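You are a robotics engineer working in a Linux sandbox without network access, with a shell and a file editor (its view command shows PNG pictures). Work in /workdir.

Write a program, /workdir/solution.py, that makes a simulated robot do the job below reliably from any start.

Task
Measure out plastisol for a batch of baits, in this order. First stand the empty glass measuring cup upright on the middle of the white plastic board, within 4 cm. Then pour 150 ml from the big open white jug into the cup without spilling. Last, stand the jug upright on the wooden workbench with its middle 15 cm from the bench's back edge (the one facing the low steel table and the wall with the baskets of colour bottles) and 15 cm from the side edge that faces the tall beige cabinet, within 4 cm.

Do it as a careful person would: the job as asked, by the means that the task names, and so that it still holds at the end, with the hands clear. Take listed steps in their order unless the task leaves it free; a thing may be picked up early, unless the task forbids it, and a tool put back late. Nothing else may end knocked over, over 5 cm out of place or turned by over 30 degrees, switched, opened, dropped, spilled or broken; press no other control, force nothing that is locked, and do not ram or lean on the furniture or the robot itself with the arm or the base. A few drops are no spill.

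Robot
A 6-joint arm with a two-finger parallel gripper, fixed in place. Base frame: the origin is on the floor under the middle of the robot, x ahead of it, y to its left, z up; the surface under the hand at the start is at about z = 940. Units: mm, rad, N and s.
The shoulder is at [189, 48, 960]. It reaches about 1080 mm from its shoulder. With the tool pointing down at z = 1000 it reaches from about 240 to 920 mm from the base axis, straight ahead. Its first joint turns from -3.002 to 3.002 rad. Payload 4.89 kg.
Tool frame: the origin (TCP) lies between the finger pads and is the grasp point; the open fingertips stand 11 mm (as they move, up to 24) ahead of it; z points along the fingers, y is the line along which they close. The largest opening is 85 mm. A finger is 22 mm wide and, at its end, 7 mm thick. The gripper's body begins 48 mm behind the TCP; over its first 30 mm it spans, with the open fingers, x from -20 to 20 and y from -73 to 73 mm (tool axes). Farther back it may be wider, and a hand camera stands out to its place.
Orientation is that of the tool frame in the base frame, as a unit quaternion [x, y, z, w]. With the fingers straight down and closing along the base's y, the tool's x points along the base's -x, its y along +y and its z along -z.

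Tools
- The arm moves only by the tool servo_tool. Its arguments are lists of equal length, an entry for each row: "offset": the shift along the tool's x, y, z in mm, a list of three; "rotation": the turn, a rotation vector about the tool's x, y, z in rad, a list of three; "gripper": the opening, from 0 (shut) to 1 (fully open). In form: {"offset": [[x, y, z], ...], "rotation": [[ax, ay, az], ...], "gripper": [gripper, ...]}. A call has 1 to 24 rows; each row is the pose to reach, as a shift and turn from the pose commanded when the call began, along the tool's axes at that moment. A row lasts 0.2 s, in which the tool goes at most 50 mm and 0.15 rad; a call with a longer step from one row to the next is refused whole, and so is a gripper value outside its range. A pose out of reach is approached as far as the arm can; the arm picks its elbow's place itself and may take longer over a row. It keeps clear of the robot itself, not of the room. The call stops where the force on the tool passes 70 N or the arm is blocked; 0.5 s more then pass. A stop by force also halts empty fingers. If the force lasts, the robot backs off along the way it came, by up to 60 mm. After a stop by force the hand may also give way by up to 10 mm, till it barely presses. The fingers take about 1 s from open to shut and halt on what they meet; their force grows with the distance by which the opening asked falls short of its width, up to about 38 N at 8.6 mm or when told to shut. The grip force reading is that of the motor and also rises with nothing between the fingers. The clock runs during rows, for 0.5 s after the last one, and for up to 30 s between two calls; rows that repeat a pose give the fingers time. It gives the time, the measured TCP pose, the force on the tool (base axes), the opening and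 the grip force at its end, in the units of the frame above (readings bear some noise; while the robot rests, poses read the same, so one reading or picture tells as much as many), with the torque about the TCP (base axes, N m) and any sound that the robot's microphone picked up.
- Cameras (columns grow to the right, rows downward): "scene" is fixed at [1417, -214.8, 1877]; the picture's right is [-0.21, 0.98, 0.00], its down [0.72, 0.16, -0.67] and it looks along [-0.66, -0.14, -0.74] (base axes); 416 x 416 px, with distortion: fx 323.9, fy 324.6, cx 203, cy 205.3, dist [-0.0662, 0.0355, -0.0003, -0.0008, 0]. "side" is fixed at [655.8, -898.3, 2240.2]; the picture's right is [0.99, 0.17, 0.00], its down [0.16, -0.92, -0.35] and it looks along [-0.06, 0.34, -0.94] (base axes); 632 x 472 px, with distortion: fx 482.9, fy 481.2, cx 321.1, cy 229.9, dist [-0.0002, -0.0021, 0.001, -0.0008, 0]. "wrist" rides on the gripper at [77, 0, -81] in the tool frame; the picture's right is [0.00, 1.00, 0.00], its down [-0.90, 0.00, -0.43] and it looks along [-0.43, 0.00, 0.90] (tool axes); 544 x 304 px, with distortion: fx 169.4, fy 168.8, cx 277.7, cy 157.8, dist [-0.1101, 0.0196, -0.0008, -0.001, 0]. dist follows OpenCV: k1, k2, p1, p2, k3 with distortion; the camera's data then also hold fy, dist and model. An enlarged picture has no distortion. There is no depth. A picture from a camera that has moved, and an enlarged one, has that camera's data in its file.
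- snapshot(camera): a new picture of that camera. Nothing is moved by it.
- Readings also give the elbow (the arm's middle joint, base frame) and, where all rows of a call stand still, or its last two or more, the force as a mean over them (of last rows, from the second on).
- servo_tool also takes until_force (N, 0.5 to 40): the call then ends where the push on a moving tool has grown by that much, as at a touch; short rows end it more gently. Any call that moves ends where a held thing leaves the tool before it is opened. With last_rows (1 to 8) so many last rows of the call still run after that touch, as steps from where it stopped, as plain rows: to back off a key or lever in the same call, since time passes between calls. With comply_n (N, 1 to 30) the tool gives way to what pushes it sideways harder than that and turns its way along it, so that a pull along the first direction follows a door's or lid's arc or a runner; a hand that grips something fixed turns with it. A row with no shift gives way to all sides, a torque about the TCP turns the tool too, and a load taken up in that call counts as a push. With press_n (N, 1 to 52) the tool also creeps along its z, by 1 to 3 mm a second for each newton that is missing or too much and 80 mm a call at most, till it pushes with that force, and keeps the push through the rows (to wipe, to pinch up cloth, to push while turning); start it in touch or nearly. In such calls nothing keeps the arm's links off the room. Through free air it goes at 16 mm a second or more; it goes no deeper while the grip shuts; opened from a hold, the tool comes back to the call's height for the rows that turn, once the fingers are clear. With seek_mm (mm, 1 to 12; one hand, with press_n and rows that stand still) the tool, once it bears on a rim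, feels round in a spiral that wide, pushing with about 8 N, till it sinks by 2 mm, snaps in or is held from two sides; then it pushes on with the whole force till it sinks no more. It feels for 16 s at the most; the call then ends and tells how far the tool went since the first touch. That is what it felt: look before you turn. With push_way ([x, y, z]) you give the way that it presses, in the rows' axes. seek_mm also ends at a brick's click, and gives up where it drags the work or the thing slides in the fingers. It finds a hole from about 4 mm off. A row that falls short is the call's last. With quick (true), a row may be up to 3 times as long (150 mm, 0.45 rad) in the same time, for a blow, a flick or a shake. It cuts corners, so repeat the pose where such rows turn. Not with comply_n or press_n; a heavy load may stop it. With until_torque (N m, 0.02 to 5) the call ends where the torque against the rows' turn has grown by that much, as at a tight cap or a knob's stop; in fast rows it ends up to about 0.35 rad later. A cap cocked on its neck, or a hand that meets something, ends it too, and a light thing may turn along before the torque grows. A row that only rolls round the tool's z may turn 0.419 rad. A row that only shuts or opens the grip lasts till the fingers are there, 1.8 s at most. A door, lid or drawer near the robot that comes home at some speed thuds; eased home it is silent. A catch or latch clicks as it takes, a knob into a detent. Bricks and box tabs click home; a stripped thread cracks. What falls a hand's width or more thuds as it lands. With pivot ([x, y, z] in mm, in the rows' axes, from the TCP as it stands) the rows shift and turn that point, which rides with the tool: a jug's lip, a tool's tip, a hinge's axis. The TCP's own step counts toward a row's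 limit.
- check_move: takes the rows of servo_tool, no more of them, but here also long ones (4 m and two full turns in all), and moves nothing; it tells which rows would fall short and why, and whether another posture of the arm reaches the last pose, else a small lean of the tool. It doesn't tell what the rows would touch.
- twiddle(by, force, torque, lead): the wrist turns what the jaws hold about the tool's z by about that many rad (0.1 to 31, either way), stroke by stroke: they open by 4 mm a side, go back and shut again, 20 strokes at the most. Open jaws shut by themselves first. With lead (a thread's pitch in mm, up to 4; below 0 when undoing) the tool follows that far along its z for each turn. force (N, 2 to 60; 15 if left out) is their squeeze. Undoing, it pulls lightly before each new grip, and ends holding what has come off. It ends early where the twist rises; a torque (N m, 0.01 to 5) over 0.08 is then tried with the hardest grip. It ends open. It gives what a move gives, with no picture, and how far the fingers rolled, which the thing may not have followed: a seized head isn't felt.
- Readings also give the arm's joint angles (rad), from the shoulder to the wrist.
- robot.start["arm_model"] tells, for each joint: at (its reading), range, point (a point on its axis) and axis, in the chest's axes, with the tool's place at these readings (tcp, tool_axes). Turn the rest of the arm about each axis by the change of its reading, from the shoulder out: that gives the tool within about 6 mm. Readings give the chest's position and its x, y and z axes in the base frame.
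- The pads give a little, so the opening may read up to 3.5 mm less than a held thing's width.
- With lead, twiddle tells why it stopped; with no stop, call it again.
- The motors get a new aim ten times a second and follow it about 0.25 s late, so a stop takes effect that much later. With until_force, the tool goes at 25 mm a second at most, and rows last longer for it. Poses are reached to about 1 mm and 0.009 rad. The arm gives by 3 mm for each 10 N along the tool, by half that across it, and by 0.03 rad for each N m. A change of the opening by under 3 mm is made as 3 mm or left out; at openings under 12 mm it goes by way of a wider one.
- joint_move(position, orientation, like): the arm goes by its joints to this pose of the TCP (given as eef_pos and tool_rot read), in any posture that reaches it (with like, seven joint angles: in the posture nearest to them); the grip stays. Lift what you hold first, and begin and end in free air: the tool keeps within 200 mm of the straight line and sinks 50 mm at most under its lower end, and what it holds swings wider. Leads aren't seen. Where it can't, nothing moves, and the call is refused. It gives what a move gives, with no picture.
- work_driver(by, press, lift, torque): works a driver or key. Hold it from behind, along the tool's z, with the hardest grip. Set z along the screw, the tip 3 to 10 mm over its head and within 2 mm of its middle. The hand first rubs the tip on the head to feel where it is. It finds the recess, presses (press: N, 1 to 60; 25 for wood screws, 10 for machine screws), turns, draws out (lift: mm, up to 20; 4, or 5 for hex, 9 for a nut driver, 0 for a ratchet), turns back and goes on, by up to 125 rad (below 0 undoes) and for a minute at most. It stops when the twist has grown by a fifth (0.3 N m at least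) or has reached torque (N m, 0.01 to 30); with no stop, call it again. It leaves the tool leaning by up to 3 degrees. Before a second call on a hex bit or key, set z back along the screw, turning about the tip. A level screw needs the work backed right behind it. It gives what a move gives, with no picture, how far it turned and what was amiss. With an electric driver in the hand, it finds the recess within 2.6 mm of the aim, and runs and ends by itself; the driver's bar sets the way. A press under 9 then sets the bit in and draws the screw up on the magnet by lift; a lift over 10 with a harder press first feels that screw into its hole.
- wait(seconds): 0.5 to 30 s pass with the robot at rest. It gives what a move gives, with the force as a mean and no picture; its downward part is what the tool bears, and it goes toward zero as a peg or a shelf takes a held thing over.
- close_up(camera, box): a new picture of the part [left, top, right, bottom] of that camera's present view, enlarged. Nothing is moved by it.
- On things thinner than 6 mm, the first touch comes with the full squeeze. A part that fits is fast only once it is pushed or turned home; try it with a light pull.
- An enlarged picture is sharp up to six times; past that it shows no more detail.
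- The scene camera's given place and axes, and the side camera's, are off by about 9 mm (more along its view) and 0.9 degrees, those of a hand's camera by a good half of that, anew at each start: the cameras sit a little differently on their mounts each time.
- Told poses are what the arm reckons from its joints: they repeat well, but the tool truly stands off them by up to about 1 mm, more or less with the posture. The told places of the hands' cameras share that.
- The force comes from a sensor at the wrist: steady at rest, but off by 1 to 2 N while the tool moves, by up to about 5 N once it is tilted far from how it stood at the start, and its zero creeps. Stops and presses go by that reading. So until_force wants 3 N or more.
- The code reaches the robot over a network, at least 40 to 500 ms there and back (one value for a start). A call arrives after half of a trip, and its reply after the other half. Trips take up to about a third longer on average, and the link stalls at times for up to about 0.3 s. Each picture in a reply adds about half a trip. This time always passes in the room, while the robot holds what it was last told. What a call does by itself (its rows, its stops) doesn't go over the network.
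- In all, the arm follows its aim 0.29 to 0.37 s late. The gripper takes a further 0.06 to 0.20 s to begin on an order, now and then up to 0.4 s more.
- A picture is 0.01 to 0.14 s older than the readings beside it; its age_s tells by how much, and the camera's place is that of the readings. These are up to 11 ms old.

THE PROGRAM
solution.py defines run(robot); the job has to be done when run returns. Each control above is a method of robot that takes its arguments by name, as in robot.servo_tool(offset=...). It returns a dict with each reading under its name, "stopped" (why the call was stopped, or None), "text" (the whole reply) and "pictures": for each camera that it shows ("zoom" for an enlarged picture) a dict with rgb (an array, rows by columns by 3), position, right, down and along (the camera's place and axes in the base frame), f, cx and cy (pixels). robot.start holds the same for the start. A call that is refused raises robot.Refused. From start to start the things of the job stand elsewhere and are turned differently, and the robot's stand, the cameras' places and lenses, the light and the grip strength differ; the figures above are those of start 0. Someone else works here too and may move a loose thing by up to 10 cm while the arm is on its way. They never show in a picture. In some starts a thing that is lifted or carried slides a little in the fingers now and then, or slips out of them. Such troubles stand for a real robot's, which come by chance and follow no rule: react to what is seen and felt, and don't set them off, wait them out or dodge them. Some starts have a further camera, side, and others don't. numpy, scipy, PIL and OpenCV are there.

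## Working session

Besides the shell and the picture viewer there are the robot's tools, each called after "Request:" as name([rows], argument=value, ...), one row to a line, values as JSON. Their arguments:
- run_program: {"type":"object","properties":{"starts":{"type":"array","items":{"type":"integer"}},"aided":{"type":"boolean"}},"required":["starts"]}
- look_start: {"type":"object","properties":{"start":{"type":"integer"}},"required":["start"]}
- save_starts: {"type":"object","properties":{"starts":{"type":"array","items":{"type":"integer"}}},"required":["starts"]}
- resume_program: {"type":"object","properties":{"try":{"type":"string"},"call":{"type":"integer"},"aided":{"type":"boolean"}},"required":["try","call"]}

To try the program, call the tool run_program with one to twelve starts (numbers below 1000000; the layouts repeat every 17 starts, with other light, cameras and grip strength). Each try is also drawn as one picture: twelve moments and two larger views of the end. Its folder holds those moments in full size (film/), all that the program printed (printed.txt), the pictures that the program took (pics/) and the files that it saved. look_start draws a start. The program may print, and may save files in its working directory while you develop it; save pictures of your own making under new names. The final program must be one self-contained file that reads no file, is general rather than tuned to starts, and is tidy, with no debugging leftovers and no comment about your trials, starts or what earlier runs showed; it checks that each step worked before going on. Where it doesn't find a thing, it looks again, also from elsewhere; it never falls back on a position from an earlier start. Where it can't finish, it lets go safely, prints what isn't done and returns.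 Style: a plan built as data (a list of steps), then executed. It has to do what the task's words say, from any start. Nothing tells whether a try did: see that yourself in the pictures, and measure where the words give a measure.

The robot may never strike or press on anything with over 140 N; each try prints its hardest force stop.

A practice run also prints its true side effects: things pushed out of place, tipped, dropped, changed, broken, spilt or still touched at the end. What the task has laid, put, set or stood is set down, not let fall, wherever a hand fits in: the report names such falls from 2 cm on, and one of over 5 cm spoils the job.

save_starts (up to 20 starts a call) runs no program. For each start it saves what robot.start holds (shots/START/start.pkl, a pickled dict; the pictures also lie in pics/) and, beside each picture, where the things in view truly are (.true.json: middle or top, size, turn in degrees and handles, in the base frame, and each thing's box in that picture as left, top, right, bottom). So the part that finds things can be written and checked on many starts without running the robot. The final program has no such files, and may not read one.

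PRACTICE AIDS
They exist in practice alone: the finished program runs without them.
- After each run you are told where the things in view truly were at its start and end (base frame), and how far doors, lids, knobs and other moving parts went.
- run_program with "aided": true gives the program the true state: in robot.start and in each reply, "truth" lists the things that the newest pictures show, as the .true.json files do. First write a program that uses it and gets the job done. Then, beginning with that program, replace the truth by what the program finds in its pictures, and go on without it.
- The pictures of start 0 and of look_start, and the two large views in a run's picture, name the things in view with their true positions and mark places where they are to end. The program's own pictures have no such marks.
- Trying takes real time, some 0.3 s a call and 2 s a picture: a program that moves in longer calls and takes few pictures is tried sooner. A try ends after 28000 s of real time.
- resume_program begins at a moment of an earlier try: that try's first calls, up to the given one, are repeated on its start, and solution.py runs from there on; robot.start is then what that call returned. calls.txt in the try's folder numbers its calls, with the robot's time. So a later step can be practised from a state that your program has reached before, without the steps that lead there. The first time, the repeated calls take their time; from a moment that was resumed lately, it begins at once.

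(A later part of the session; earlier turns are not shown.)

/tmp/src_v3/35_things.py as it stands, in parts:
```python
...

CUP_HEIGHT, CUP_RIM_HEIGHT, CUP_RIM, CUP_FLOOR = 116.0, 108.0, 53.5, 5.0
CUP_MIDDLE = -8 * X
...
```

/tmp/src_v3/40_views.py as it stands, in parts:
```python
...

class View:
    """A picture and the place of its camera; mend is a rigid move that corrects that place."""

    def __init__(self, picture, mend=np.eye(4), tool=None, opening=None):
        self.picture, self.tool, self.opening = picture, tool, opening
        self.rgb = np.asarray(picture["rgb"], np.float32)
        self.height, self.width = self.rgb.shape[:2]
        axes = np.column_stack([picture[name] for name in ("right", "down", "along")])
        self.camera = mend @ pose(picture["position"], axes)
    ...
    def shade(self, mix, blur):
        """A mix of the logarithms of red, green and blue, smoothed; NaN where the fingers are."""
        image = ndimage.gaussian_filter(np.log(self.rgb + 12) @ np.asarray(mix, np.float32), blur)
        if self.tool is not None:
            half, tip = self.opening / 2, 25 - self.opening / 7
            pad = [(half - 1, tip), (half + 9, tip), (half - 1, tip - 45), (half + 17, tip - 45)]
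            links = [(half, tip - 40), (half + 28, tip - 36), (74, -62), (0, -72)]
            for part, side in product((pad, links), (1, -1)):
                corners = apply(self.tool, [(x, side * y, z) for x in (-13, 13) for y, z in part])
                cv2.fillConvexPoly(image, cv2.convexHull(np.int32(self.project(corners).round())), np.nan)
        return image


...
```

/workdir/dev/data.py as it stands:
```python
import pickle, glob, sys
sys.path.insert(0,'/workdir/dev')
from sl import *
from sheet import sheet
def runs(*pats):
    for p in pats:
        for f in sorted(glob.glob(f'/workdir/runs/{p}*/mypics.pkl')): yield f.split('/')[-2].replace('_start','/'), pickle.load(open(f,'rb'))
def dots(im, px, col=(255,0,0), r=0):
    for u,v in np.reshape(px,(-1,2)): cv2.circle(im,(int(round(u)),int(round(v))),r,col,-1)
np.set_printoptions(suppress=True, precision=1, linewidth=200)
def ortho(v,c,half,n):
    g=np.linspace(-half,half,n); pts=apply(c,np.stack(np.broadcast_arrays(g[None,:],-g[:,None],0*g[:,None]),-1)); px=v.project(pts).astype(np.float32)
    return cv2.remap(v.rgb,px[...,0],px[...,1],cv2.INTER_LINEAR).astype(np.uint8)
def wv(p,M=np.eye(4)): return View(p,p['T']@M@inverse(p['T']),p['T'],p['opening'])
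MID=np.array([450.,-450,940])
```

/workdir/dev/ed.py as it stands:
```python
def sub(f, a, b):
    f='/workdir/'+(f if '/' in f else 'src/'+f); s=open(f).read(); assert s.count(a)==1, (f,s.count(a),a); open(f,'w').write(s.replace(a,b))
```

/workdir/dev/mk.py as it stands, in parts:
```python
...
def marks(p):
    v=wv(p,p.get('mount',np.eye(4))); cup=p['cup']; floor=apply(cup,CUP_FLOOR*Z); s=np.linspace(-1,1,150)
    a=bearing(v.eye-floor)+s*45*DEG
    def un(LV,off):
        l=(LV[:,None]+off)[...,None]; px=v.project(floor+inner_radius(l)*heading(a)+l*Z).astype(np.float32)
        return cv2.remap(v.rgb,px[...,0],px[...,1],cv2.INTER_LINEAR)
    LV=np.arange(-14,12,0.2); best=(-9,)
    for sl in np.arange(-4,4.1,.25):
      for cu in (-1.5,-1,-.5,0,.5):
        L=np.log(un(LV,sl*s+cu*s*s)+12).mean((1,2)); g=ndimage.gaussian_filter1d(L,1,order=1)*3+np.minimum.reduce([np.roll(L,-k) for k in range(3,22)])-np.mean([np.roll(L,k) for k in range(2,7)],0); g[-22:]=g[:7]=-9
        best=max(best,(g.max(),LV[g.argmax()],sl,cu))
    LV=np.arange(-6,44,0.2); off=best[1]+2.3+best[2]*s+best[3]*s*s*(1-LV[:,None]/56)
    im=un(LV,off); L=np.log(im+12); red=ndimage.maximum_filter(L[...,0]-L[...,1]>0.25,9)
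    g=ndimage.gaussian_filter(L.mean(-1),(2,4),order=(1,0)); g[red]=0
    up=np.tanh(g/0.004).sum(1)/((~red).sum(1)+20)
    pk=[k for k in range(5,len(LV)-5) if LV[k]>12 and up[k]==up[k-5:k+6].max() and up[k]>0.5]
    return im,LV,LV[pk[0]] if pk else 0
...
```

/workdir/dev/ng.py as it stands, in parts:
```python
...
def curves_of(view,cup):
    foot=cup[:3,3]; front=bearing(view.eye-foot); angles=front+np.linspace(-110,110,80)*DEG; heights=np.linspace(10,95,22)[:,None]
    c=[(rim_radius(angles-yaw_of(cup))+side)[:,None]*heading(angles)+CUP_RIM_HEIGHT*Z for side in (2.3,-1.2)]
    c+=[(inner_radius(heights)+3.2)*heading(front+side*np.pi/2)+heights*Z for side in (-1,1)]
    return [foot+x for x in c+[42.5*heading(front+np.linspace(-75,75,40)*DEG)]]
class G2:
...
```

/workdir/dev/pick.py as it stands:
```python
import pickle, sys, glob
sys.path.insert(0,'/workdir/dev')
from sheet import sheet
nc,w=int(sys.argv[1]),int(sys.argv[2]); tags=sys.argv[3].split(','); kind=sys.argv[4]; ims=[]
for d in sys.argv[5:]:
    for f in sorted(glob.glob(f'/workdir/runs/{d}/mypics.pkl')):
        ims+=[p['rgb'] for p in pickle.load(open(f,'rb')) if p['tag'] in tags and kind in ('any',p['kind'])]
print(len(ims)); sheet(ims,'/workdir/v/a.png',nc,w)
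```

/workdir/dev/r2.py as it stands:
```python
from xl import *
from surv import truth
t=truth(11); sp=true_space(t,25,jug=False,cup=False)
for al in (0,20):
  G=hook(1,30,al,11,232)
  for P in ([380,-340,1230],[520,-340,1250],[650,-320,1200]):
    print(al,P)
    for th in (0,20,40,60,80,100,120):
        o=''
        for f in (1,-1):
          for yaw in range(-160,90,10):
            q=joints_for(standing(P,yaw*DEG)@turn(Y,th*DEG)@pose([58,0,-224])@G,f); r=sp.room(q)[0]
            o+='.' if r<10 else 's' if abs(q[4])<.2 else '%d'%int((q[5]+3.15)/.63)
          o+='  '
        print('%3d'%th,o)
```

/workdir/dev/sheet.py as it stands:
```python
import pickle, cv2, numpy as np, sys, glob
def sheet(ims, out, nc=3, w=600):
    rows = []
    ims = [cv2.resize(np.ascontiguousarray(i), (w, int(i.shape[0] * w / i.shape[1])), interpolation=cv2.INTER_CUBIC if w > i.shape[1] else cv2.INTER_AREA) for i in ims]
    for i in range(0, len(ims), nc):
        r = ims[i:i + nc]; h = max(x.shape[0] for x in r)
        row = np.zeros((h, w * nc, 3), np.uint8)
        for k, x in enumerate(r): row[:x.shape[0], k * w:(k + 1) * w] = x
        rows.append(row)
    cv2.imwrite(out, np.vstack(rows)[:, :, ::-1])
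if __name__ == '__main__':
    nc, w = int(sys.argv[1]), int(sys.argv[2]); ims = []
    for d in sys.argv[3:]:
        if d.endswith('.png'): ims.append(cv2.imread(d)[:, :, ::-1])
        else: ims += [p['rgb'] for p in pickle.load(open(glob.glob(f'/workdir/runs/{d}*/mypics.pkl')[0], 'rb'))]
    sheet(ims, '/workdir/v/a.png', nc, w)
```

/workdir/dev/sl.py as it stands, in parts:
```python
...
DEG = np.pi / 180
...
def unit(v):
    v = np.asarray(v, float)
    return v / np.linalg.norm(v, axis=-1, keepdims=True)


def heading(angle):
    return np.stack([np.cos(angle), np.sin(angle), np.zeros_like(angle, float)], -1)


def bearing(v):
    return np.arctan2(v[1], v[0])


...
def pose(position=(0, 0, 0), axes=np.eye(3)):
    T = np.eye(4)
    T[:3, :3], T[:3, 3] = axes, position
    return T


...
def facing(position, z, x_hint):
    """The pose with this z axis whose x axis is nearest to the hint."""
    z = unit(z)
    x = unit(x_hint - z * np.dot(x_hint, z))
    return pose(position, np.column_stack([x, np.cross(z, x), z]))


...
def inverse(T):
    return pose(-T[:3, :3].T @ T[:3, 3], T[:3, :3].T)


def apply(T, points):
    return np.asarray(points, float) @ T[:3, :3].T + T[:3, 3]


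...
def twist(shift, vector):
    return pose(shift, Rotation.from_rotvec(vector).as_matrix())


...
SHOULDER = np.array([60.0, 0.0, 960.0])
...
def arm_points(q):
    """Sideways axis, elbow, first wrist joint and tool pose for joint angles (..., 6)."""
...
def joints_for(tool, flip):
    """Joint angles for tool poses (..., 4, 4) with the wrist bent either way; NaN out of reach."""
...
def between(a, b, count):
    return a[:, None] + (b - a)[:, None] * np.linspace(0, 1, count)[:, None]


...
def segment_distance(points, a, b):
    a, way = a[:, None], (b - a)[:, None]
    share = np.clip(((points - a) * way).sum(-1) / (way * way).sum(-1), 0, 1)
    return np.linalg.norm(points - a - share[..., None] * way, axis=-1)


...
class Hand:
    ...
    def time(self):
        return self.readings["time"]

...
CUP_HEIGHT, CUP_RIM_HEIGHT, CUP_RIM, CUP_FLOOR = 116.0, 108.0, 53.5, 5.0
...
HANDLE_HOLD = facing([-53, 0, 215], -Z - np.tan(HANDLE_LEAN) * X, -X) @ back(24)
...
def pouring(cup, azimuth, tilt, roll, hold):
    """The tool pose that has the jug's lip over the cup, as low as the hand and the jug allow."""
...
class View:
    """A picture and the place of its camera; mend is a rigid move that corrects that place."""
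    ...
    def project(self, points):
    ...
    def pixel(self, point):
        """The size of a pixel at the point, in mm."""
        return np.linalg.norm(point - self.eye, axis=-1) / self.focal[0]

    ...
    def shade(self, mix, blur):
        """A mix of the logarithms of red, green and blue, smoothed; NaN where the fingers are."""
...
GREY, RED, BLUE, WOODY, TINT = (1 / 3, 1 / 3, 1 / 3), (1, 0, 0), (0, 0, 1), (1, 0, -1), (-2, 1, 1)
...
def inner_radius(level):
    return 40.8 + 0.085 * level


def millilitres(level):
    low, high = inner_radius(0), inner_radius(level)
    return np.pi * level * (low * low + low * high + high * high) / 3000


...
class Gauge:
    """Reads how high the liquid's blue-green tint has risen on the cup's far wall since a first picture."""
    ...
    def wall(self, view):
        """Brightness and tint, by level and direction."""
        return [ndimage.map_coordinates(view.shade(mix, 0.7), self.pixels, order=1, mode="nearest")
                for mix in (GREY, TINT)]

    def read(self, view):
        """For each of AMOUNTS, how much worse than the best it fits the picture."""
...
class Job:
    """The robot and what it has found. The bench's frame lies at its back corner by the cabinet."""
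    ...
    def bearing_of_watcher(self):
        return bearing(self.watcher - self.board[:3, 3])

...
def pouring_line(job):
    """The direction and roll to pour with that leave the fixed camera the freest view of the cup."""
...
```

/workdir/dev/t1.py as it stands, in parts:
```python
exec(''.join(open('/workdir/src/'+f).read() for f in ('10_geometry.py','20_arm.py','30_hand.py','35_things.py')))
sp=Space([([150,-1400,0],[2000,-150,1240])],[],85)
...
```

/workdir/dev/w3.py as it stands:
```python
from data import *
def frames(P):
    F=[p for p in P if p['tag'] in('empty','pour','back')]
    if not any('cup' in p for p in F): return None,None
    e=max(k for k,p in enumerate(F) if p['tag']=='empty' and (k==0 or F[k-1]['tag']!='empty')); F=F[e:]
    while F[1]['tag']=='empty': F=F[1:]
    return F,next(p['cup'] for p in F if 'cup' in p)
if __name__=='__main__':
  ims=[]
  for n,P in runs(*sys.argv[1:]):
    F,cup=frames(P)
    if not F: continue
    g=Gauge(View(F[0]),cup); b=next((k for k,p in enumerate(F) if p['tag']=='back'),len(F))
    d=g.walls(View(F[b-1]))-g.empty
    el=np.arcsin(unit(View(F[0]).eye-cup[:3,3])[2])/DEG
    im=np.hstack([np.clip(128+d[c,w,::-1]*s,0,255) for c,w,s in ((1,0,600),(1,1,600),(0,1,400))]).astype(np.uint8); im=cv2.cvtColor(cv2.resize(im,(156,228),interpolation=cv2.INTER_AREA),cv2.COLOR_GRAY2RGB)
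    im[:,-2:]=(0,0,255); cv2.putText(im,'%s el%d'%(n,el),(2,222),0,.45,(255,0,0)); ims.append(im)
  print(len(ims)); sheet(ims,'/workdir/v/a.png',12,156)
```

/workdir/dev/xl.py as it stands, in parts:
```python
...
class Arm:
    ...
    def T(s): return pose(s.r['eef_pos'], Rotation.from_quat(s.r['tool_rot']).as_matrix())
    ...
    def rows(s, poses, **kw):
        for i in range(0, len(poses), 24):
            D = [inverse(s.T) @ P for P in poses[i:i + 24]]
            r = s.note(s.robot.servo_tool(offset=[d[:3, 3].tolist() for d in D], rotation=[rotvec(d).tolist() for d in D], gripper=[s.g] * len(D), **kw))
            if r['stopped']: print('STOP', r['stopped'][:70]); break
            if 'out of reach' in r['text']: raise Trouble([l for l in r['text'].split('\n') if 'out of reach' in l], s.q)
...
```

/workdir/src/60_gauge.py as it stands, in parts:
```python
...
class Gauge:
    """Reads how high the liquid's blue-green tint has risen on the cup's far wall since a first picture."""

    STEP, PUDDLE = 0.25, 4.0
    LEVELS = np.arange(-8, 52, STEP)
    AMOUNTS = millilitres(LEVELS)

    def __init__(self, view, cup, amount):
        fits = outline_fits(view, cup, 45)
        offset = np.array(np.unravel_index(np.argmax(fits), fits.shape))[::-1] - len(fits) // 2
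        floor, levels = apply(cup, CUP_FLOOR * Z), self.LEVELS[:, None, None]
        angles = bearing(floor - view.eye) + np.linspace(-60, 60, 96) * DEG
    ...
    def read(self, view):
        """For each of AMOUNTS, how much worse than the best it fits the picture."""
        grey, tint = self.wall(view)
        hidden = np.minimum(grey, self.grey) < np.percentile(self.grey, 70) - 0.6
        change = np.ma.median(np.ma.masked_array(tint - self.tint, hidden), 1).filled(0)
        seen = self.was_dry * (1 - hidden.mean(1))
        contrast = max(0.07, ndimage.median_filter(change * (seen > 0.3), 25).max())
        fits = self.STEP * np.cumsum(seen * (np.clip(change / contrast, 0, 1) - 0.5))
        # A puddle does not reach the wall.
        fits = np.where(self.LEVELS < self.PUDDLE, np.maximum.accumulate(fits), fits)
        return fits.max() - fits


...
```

```bash
cd /workdir/dev; head -c 0 /dev/null; for f in e{1..21}.py; do echo "$f: $(grep -m2 -E '#|"""' $f | cut -c1-130 | tr '\n' ' ')"; done; grep -l -i -E "hook|spread" *.py; ls ../pics ../v | head -40 | tr '\n' ' '; python - <<'E'
import glob,pickle
for f in sorted(glob.glob('/workdir/runs/00[1-6]*/mypics.pkl')): print(f,[(p.get('tag'),p['rgb'].shape[1]) for p in pickle.load(open(f,'rb'))][:30])
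E
```

```text
e1.py: 
e2.py: 
e3.py: 
e4.py: 
e5.py: 
e6.py: 
e7.py: 
e8.py: 
e9.py: 
e10.py: 
e11.py: 
e12.py: 
e13.py: 
e14.py: 
e15.py: 
e16.py: 
e17.py: 
e18.py: 
e19.py: 
e20.py: 
e21.py: 
e10.py
e12.py
old_arm.py
r1.py
r2.py
sl.py
x.py
xl.py
../pics:  ../v: a.png b.png c.png m.png m_scene.png m_side.png m_wrist.png /workdir/runs/002_start6/mypics.pkl [('top', 544), ('cuptop', 544), ('jugside', 544), ('', 544), ('cupside', 544)]
/workdir/runs/003_start8/mypics.pkl [('sc', 416), ('sc', 416), ('j', 544), ('j', 544), ('', 416), ('', 632)]
/workdir/runs/004_start15/mypics.pkl [('j', 544), ('j', 544), ('', 416), ('', 632)]
/workdir/runs/005_start11/mypics.pkl [('mast', 416), ('j', 416)]
/workdir/runs/005_start12/mypics.pkl [('mast', 416), ('j', 416)]
/workdir/runs/005_start9/mypics.pkl [('mast', 416), ('j', 416)]
/workdir/runs/006_start8/mypics.pkl [('x', 416), ('', 544)]
```

```bash
cd /workdir/dev; grep -i -h -E "hook|spread" e10.py e12.py r1.py r2.py x.py xl.py | cut -c1-260 | head -14; python pick.py 3 600 jugside,j any 002_start6 003_start8 004_start15
```

```text
    J = true_jug(a.truth); G = hook(1, 35, 25, 17)
    J = true_jug(a.truth); G = hook(side, gam, al, e, h); G0 = hook(side, 65, al, e, h)
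    a.rows([J @ hook(side, g, al, e, h) for g in np.linspace(65, gam, 16)[1:]]); a.rep('at'); a.grip(0); a.rep('shut'); a.zoom(apply(J, [-40, 0, 240]), 50)
            G=hook(side,30,al,11,232); o.append(np.round(best(sp,[J@G,J@G@pose([0,0,-45]),pose([0,0,30])@J@G])).astype(int).tolist())
        G=hook(side,30,0,11,232); o=''
  G=hook(1,30,al,11,232)
def hook(side, gam, al, s, h=224):
            spread = 0.25 + attempt / 600
                   + rng.normal(0, spread, 6) * [0.5, 0.5, 0.7, 1, 1, 1])
def hook(side, gam, al, s, h=224):Traceback (most recent call last):
  File "/workdir/dev/pick.py", line 7, in <module>
    ims+=[p['rgb'] for p in pickle.load(open(f,'rb')) if p['tag'] in tags and kind in ('any',p['kind'])]
                                                                                             ~^^^^^^^^
KeyError: 'kind'
```

View /workdir/v/a.png

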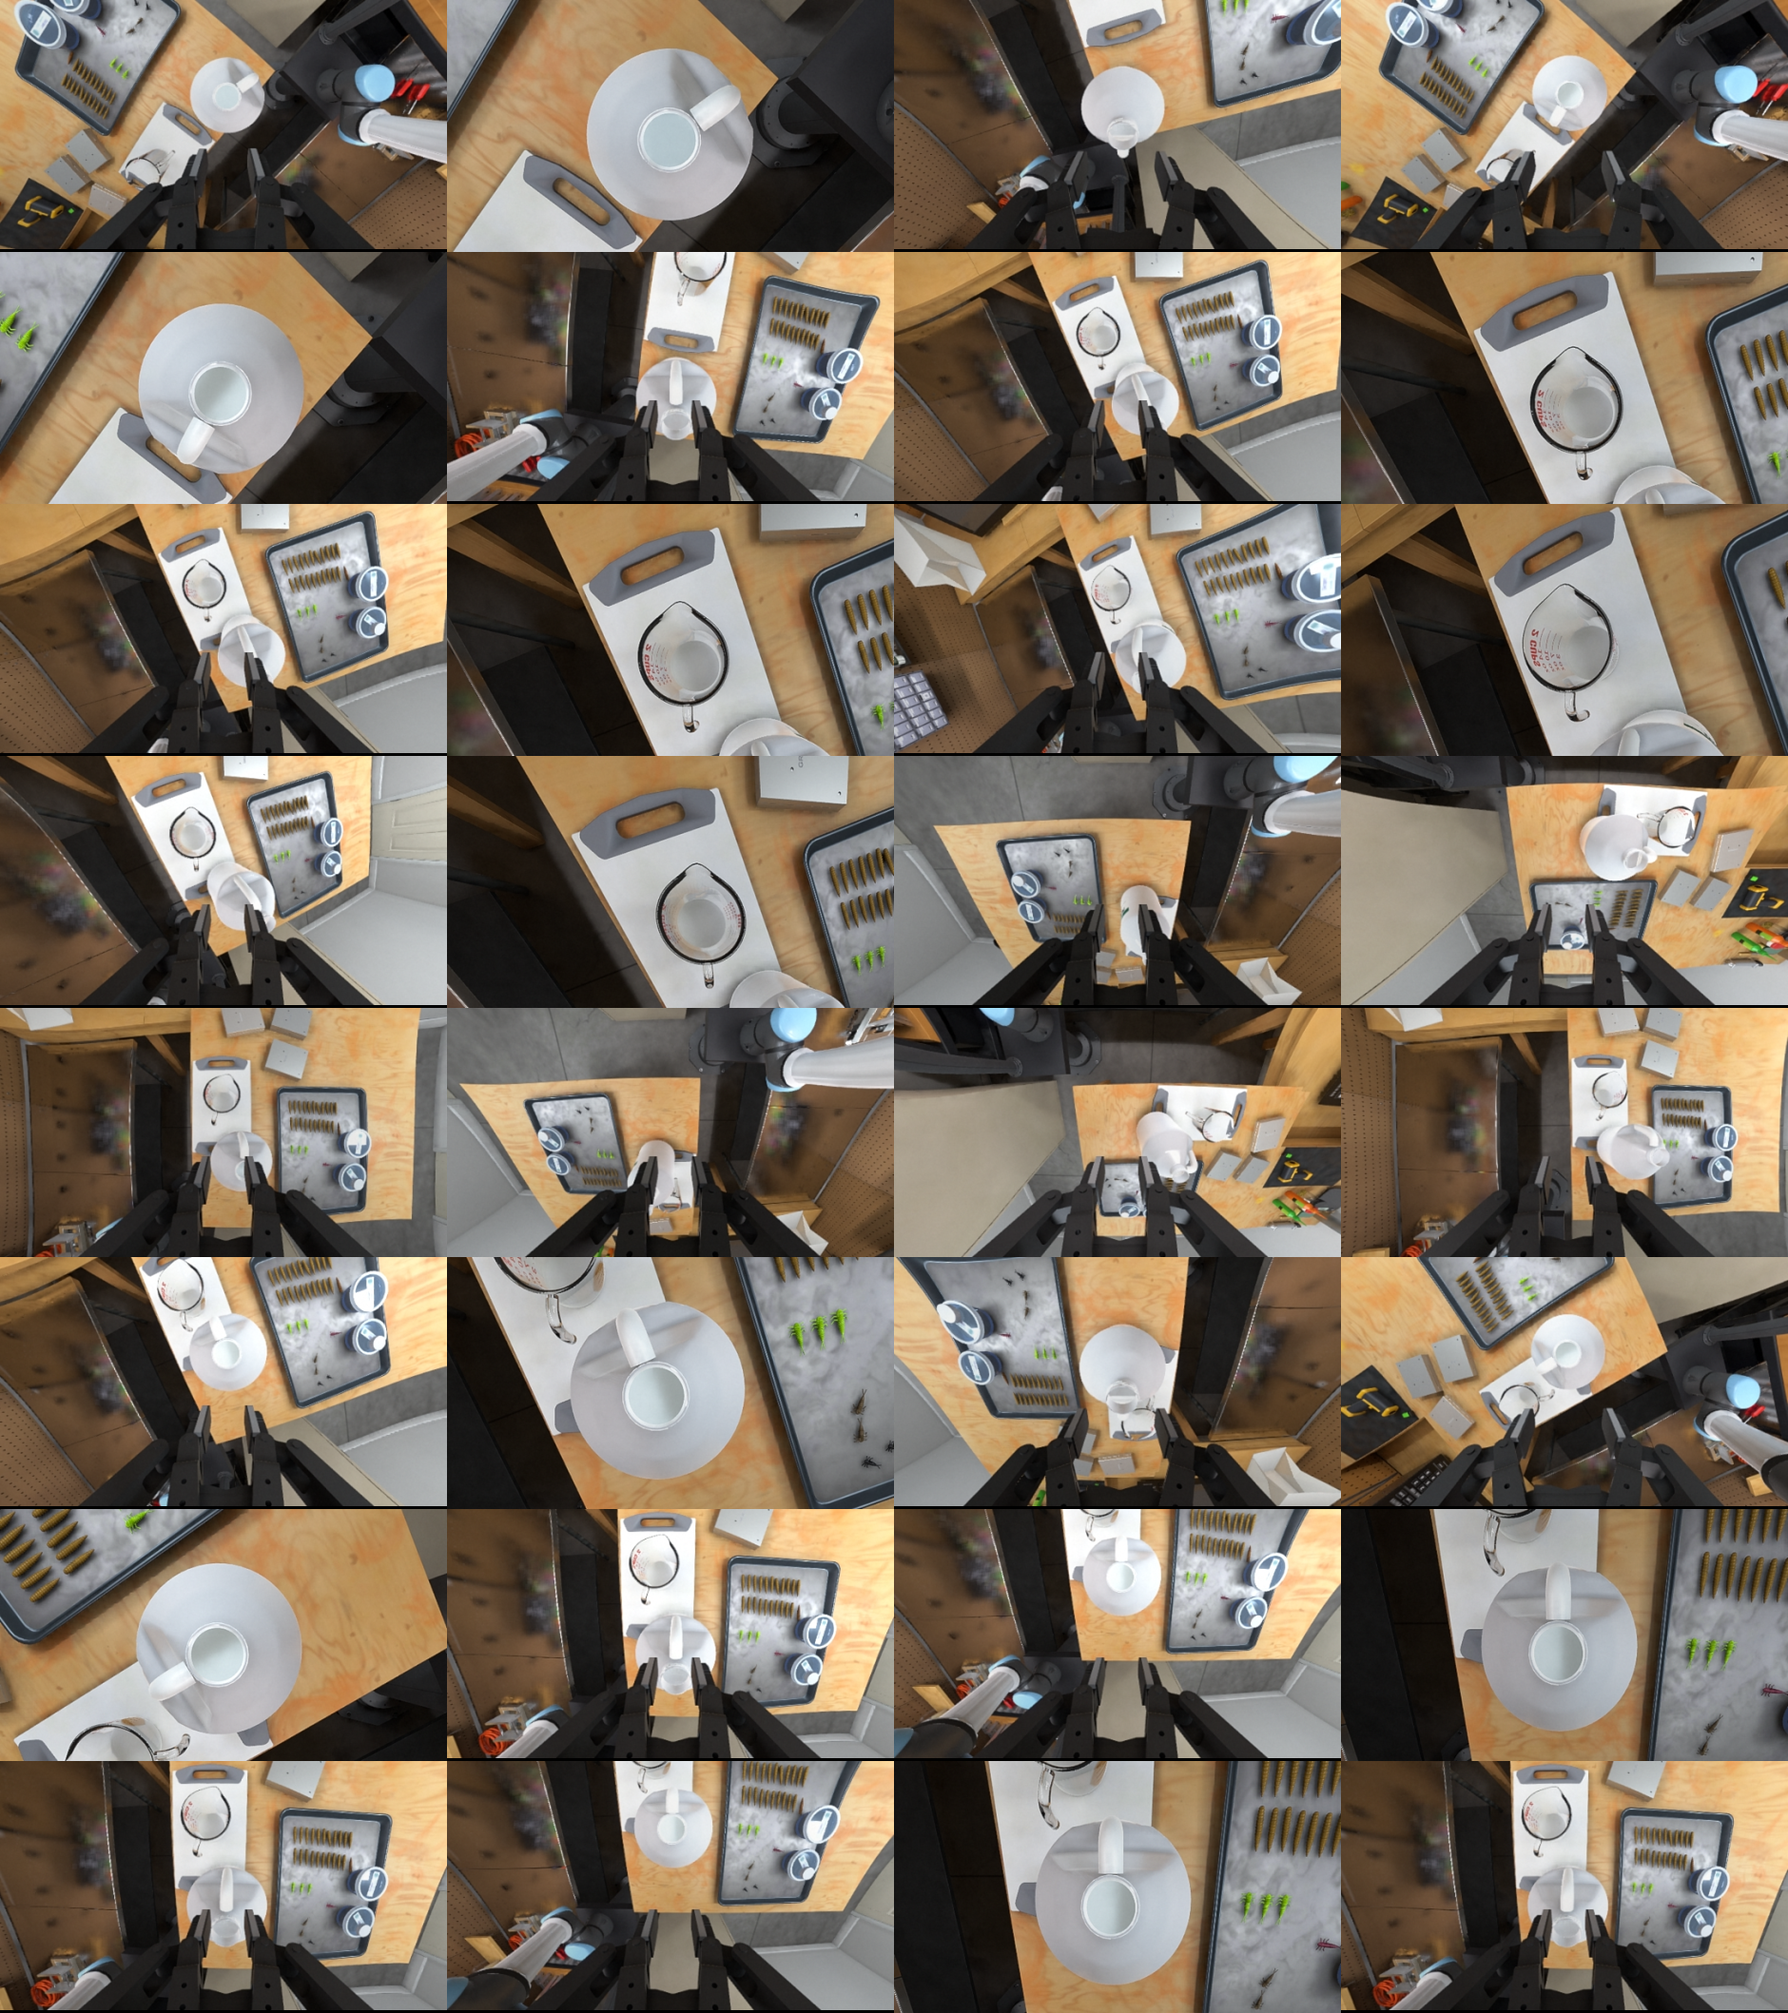

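```bash
cd /workdir/dev; sed -i "s/p\['kind'\]/p.get('kind')/" pick.py; rm ../v/a.png; python pick.py 3 500 jugside,j any 002_start6 003_start8 004_start15
```

```text
5
```

View /workdir/v/a.png

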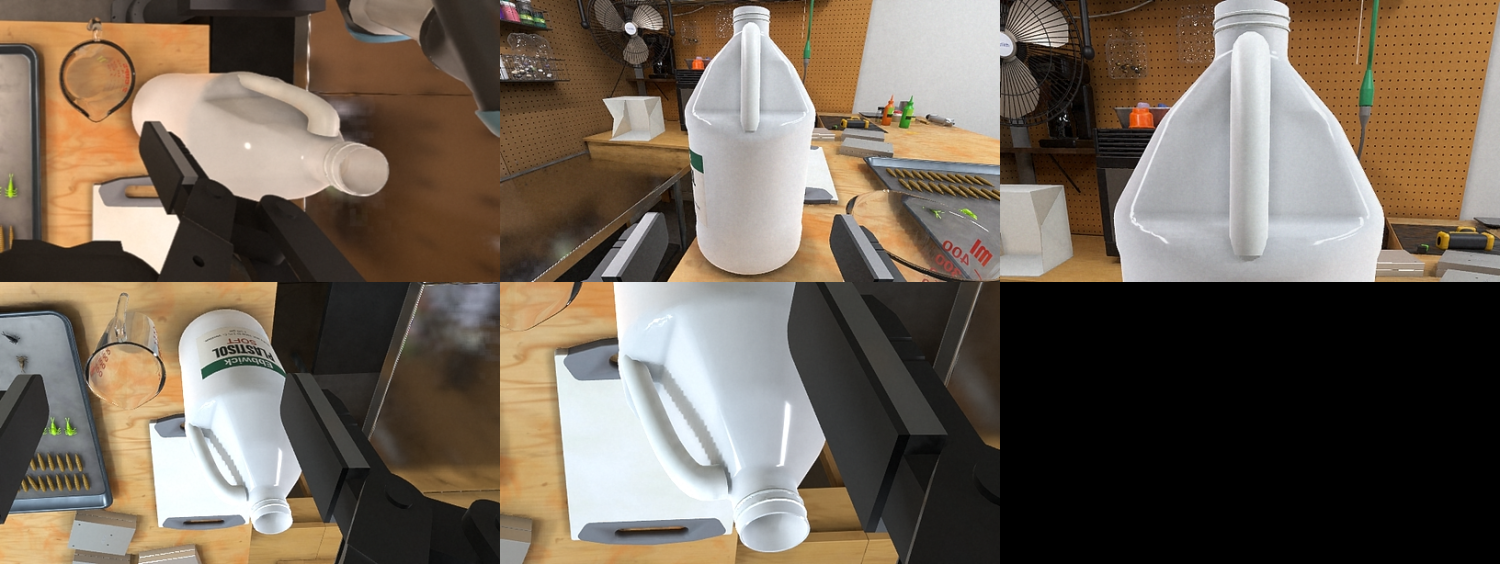

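```bash
cd /workdir/dev; cat > w7.py <<'E'
from data import *
from w3 import frames
ims=[]
for a in sys.argv[1:]:
  r,ks=a.split(':')
  for n,P in runs(r):
    F,cup=frames(P); g=Gauge(View(F[0]),cup,0)
    for k in map(int,ks.split(',')):
        im=F[k]['rgb'].copy(); dots(im,g.pixels[::-1,[32,140]].reshape(2,-1).T[::6]); gr,t=g.wall(View(F[k]))
        st=np.clip(128+600*(t-g.tint),0,255).astype(np.uint8)[::-1]; im[:240,:96]=st[...,None]; ims.append(im)
sheet(ims,'/workdir/v/a.png',5,380)
E
python w7.py 053_start100:-2,-1 053_start124:-4,-3,-1
python - <<'E'
s=open('mk.py').read()
s=s.replace("LV=np.arange(-14,12,0.2)","LV=np.arange(-8,6,0.2)").replace("np.arange(-4,4.1,.25)","np.arange(-2,2.1,.25)")
open('mk.py','w').write(s)
E
python mk.py 053; python - <<'E'
import cv2,numpy as np
a=cv2.imread('/workdir/v/a.png'); m=cv2.imread('/workdir/v/m.png'); m=np.pad(m,((0,0),(0,a.shape[1]-m.shape[1]),(0,0))); cv2.imwrite('/workdir/v/a.png',np.vstack([a,m]))
E
```

```text
053/100 138; 053/102 148; 053/109 106; 053/115 143; 053/121 232; 053/122 160; 053/124 154; 053/137 169; 053/140 84; 053/153 84; 
```

View /workdir/v/a.png

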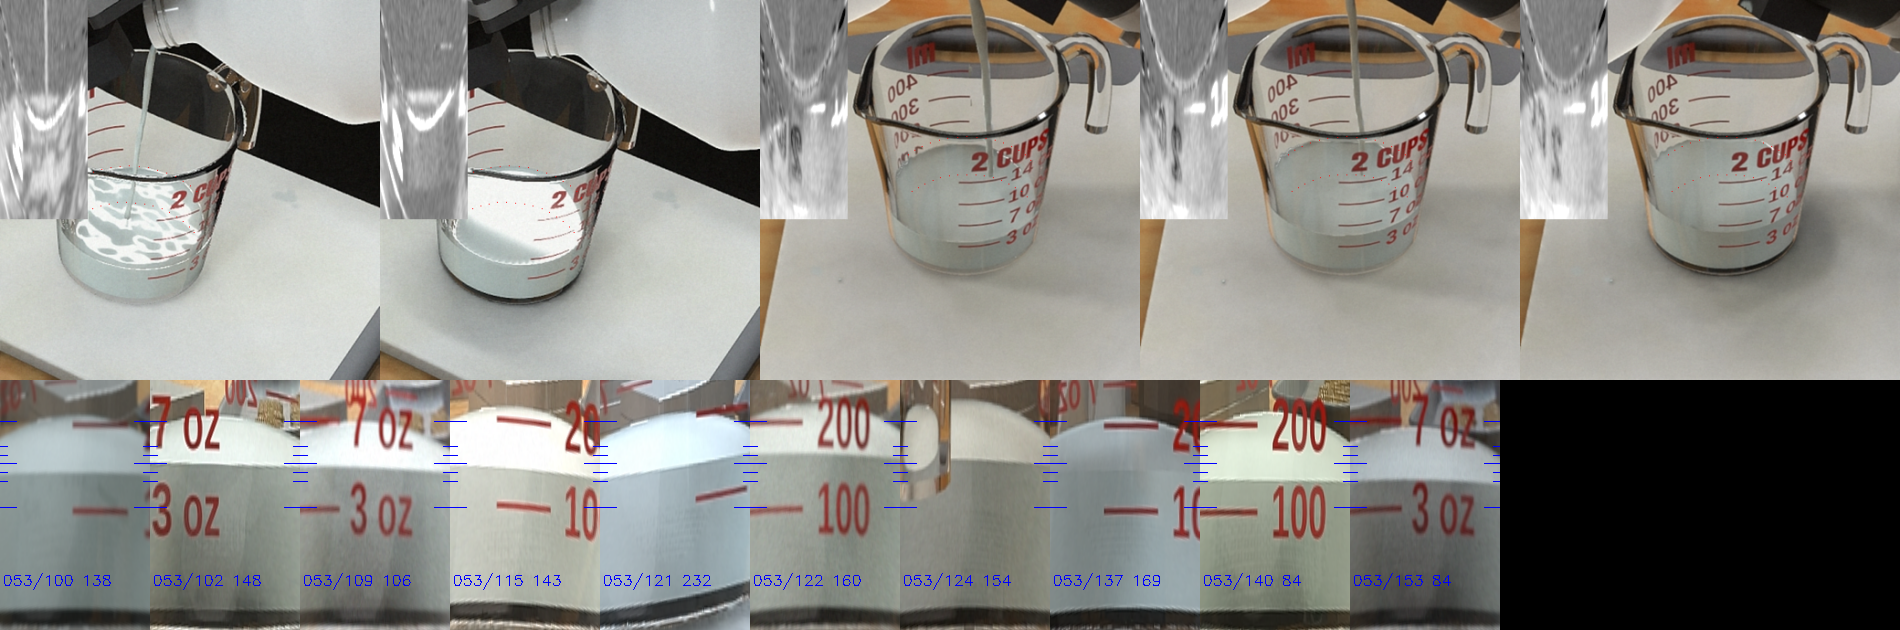

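```bash
cd /workdir/dev; python - <<'E'
import json
T=json.load(open('true.json')); T.update({'053/%d'%k:v for k,v in {100:143,102:148,109:145,115:143,121:140,122:162,124:154,137:147,140:135,153:143}.items()}); json.dump(T,open('true.json','w'))
E
cat > w8.py <<'E'
from ng import *
T=json.load(open('true.json')); rows=[]
def level(view0,view,cup,mend,offset):
    g=G2.__new__(G2); v=View(view0.picture,mend); floor=apply(cup,CUP_FLOOR*Z); a=bearing(floor-v.eye)+np.linspace(-60,60,96)*DEG; l=g.LEVELS[:,None,None]
    g.pixels=np.moveaxis(v.project(floor+inner_radius(l)*heading(a)+l*Z)+offset,-1,0)[::-1]; g.empty=g.wall(view0); return millilitres(g.read(view)[0]),g
for n,P in runs('052','053','06'):
    if T.get(n,0)<50 or n=='053/100': continue
    F,cup=frames(P); v0,v1=View(F[0]),View(F[-1]); g=G2(v0,cup); C=curves_of(v0,cup); pixel=v0.pixel(cup[:3,3])
    sl=np.stack(np.gradient(v0.shade(GREY,0.8/pixel))[::-1],-1)/pixel; sl/=np.sqrt((sl**2).sum(-1,keepdims=True)+0.08**2)
    N=[unit(np.gradient(v0.project(c),axis=0)[:,::-1]*[1,-1]) for c in C]; Fr=facing(apply(cup,60*Z),v0.camera[:3,2],v0.camera[:3,0])
    def sc(c,nn,px): return abs(sum(ndimage.map_coordinates(sl[...,i],px.T[::-1],order=1)@nn[:,i] for i in (0,1)))/len(c)
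    mend=lambda x:Fr@twist(x[:3]*[1,1,15],x[3:]*[.006,.006,.012])@inverse(Fr)
    def cost(x): v=View.__new__(View); v.__dict__.update(v0.__dict__); v.camera=mend(x)@v0.camera; return -sum(w*sc(c,nn,v.project(c)+g.offset) for c,nn,w in zip(C,N,(1,1,.6,.6,1)))+0.01*(x[2:]**2).sum()
    x=optimize.minimize(cost,np.zeros(6),method='Nelder-Mead',options=dict(initial_simplex=np.vstack([np.zeros(6),.5*np.eye(6)]),xatol=.02)).x
    ds=np.arange(-2,2.01,.1); best=[ds[np.argmax([sc(c,nn,v0.project(c)+g.offset+nn*d/pixel) for d in ds])] for c,nn in zip(C,N)]
    a=level(v0,v1,cup,np.eye(4),g.offset)[0]; b=level(v0,v1,cup,mend(x),g.offset)[0]
    dry=max(np.abs(np.median((g.wall(View(p))[0]-g.empty[0])[170:200],1)).mean() for p in F[1:])
    rows.append((g.el/DEG,a-T[n],b-T[n])); print(n,'el %.0f old %+.0f new %+.0f'%rows[-1],x,np.array(best),'dry %.2f'%dry)
r=np.array(rows); print(r.mean(0),r.std(0))
E
python w8.py | sort -k3 -n
```

```text
[53.4  1.   5.2] [10.6  8.   7.6]
053/115 el 33 old +6 new +9 [ 0.2 -0.2 -0.1  1.5 -0.  -1.1] [ 0.1  0.4 -0.3 -2.  -0.6] dry 0.03
052/42 el 35 old +9 new +2 [-0.1  0.1  0.2 -1.6  0.6  0.8] [-0.8  0.1  0.1  0.1  0.4] dry 0.03
053/124 el 40 old -3 new -8 [-0.   0.2 -0.1 -1.8 -0.1  0.4] [-1.1  0.1 -1.6  0.7  0.4] dry 0.02
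053/102 el 42 old -3 new +3 [-1.3 -1.5 -1.   0.3 -1.   0.1] [-0.2  0.8  0.1  0.7  0.5] dry 0.05
053/121 el 45 old +6 new +3 [ 0.3 -0.4  0.6 -0.3 -0.2  0.3] [-0.2 -0.1  0.6 -0.8  0.5] dry 0.12
052/153 el 52 old +14 new +9 [ 1.8  0.9  1.3  0.9 -0.8 -0.4] [-0.5  1.   2.  -0.6 -0.7] dry 0.12
053/140 el 52 old +6 new +17 [-0.2 -0.8 -0.1  2.  -1.7  1. ] [-0.2  0.  -0.1 -0.7  1.5] dry 0.06
053/153 el 52 old +5 new +5 [ 0.8  0.4  0.7  0.9 -0.1 -0.3] [-0.4  1.1  1.7 -0.7 -0.6] dry 0.04
053/109 el 55 old -2 new +3 [ 0.  -0.2 -0.1  1.   0.3 -0.4] [ 0.1  1.   0.4 -0.7 -0.3] dry 0.05
052/133 el 58 old +8 new +11 [-0.  -0.1 -0.   0.7  0.3  0.2] [0.1 1.5 1.1 2.  0. ] dry 0.04
052/158 el 61 old +2 new +3 [ 1.   1.   0.9  1.3 -0.2  0.3] [ 0.3  0.5  1.9 -2.  -1. ] dry 0.04
053/137 el 61 old +7 new +10 [ 0.1  0.   0.   0.5  1.8 -0.5] [-0.9  0.6 -2.   0.7  0. ] dry 0.08
052/170 el 62 old -14 new -3 [-0.6 -1.2 -0.7  0.4  0.7  0.7] [-0.4  0.4  0.2 -2.  -0.1] dry 0.06
052/141 el 64 old +5 new +19 [-0.1 -1.4 -1.   1.3 -0.3  0.3] [ 0.   0.8 -0.8 -2.  -0.1] dry 0.06
052/21 el 64 old -5 new +8 [ 0.3 -1.5 -1.   0.5  0.6  0.2] [-0.9  0.3  0.1 -2.   0.1] dry 0.05
053/122 el 64 old -17 new -11 [ 0.2 -0.5 -0.2  0.2 -0.   0.1] [-0.1 -0.4  2.   1.3  1.6] dry 0.06
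052/128 el 67 old -7 new +8 [ 0.7 -1.9 -0.6  1.2 -0.4 -0.7] [ 0.1 -0.1 -1.1 -0.2 -1.4] dry 0.07
```

```bash
cd /workdir; cat > /tmp/e.py <<'E'
import sys
sys.path.insert(0,'/workdir/dev')
from ed import sub
sub('60_gauge.py','''        hidden = np.minimum(grey, self.grey) < np.percentile(self.grey, 70) - 0.6
        change = np.ma.median(np.ma.masked_array(tint - self.tint, hidden), 1).filled(0)
        seen = self.was_dry * (1 - hidden.mean(1))
        contrast = max(0.07, ndimage.median_filter(change * (seen > 0.3), 25).max())
''','''        dark = np.minimum(grey, self.grey) < np.percentile(self.grey, 70) - 0.6
        red = np.minimum(tint, self.tint) < np.percentile(self.tint, 70) - 0.3
        glaring = grey - self.grey > np.minimum(0.3, 0.6 * (self.WHITE - self.grey) + 0.02)
        change = np.ma.masked_array(np.where(glaring, 0.14, tint - self.tint), dark | red)
        change = np.ma.median(change, 1).filled(0)
        seen = self.was_dry * (1 - (dark | red).mean(1))
        contrast = ndimage.median_filter(change * (seen > 0.3), 25).max().clip(0.07, 0.2)
''')
sub('60_gauge.py','STEP, PUDDLE = 0.25, 4.0','STEP, PUDDLE, WHITE = 0.25, 4.0, np.log(255 + SHADE_FLOOR)')
sub('40_views.py','np.log(self.rgb + 12)','np.log(self.rgb + SHADE_FLOOR)')
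sub('40_views.py','class View:','SHADE_FLOOR = 12\n\n\nclass View:')
sub('35_things.py','53.5, 5.0','53.5, 5.6')
E
python /tmp/e.py; ./mk.sh d3; cd dev; cat > w9.py <<'E'
from data import *
from w3 import frames
import json; T=json.load(open('true.json'))
for n,P in runs(*sys.argv[1:]):
    F,cup=frames(P)
    if not F: continue
    g=Gauge(View(F[0]),cup,0); t=time.process_time(); R=[g.read(View(p)) for p in F[1:][-9:]]; t=(time.process_time()-t)/len(R)
    print(n,' '.join('%.0f'%max(0,g.AMOUNTS[r.argmin()]) for r in R),'w%.1f'%((R[-1]<.25).sum()*.25),T.get(n,''),end=' | ')
print(t)
E
python w9.py 038 039 041 046 052 053
```

```text
041/36 33 64 80 99 116 123 128 132 143 w2.2  | 041/37 43 95 105 109 113 118 122 125 135 w3.0  | 041/38 93 130 135 135 136 136 139 141 138 w4.2  | 041/39 0 0 64 99 126 130 135 139 142 w2.5  | 041/40 17 34 49 66 102 123 128 130 136 w3.5  | 041/41 81 95 115 130 135 138 141 143 145 w2.2  | 041/42 7 7 7 7 5 5 41 130 149 w3.2  | 046/105 115 113 115 113 113 113 113 115 183 w8.0  | 046/122 0 0 12 22 40 62 85 108 112 w3.2  | 046/128 34 64 93 113 120 129 130 139 142 w4.5  | 046/137 0 0 0 75 106 129 151 161 164 w3.0  | 046/34 38 71 93 115 125 132 138 146 149 w3.5  | 052/105 36 51 74 88 116 136 142 143 145 w3.0  | 052/122 0 0 0 0 0 0 0 0 0 w12.0 6 | 052/128 0 12 49 75 105 126 132 141 146 w4.2 156 | 052/133 0 0 0 0 0 0 0 89 145 w3.2 140 | 052/140 0 0 0 0 0 0 0 0 0 w12.0 3 | 052/141 0 0 12 40 64 93 118 126 132 w3.0 130 | 052/153 0 0 0 0 0 0 125 197 212 w3.0 201 | 052/158 77 101 119 132 133 135 139 141 145 w2.8 146 | 052/170 64 77 99 110 129 130 135 138 142 w2.8 157 | 052/21 0 17 38 59 81 96 120 149 155 w3.0 162 | 052/42 0 28 43 66 91 109 126 133 142 w3.2 137 | 053/100 0 0 26 49 77 96 119 139 146 w2.5 143 | 053/102 0 18 49 68 88 105 126 139 142 w3.0 148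 | 053/109 0 0 7 28 82 120 142 w2.8 145 | 053/115 0 0 18 41 64 92 119 138 146 w2.5 143 | 053/121 0 0 21 49 80 103 129 133 143 w2.0 140 | 053/122 16 47 71 101 118 122 130 135 142 w3.5 162 | 053/124 0 0 7 32 64 89 130 136 149 w5.5 154 | 053/137 47 85 105 123 126 125 132 133 151 w3.0 147 | 053/140 0 0 66 88 103 120 135 139 136 w3.0 135 | 053/153 32 47 77 93 119 126 129 133 145 w2.5 143 | 0.004894954444444445
```

```bash
cd /workdir/dev; cat t6.py | head -12; cat > w10.py <<'E'
from data import *
import json
out=[]
for s in list(range(20))+list(range(100,200)):
    st=pickle.load(open(f'/workdir/shots/{s}/start.pkl','rb')); tr={}
    for f in glob.glob(f'/workdir/shots/{s}/pics/*.true.json'):
        d=json.load(open(f)); d=d if isinstance(d,list) else d['things']
        for x in d: tr[x['name']]=x
    if 'white board' not in tr: print(s,'no board'); continue
    b=np.array(tr['white board'].get('top') or tr['white board']['centre'],float)
    j=Job.__new__(Job); j.hand=type('H',(),{'opening':20}); j.board=pose(b); j.bench=pose([b[0]-500,b[1]+122,940]); j.cup=pose(b); j.jug=j.bench; j.watcher=View(st['pictures']['scene']).eye
    az,roll=pouring_line(j); q=joints_for(np.array([pouring(j.cup,az,t*DEG,roll,HANDLE_HOLD) for t in (100,110,120)]),-1)
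    side,elbow,wrist,tool=arm_points(q); centre=tool[:,:3,3]-242*tool[:,:3,2]
    pts=np.concatenate([between(SHOULDER+138*side,elbow+138*side,7),between(elbow,wrist,9),between(wrist,wrist+134*side,3),between(wrist+134*side,centre,3)],1); rad=np.r_[[60]*7,[50]*9,[58]*6]
    far=b+32*Z-42*heading(j.bearing_of_watcher()); d=segment_distance(pts,np.tile(far,(3,1)),np.tile(j.watcher,(3,1)))-rad
    v=View(st['pictures']['scene']); px=v.project(b+50*Z)
    out.append((d.min().round(),s,round(j.bearing_of_watcher()/DEG),round(np.arcsin(unit(j.watcher-b)[2])/DEG),round(az/DEG),round(abs(np.cos(az-j.bearing_of_watcher())),2),round(min(*px,v.width-px[0],v.height-px[1])*v.pixel(b))))
print(np.array(sorted(out)[:8])); print(np.array(sorted(out,key=lambda o:-o[5])[:4])); print(np.min(out,0),np.max(out,0))
E
python w10.py
```

```text
from data import *
from surv import truth
for n in range(int(sys.argv[1]),int(sys.argv[2])):
    s=pickle.load(open(f'/workdir/shots/{n}/start.pkl','rb')); t=truth(n); b=np.array(t['white board']['top']); v=View(s['pictures']['scene']); d=v.eye-b
    print(n,'az %.0f el %.0f d %.0f'%(bearing(d)/DEG,np.arcsin(unit(d)[2])/DEG,np.linalg.norm(d)),(v.project(b)/[v.width,v.height]).round(1),'S' if 'side' in s['pictures'] else '',end=' | ')
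[[  50.   140.  -168.    52.   105.     0.1  683. ]
 [  51.     3.  -172.    53.   105.     0.1  731. ]
 [  63.   156.  -166.    46.   105.     0.   652. ]
 [  63.   172.  -163.    50.   105.     0.   568. ]
 [  69.   174.  -160.    51.   110.     0.   510. ]
 [  76.   189.  -158.    55.   110.     0.   481. ]
 [  79.   120.  -158.    54.   110.     0.   472. ]
 [  79.   166.  -154.    48.   115.     0.   452. ]]
[[ 91.  137.  -11.   61.  115.    0.6 757. ]
 [ 93.  123.  -10.   41.  115.    0.6 631. ]
 [ 93.  139.  -10.   51.  115.    0.6 640. ]
 [ 94.  136.  -13.   51.  110.    0.6 286. ]]
[  50.    0. -172.   32.  105.    0.  286.] [108.  199.  101.   67.  220.    0.6 810. ]
```

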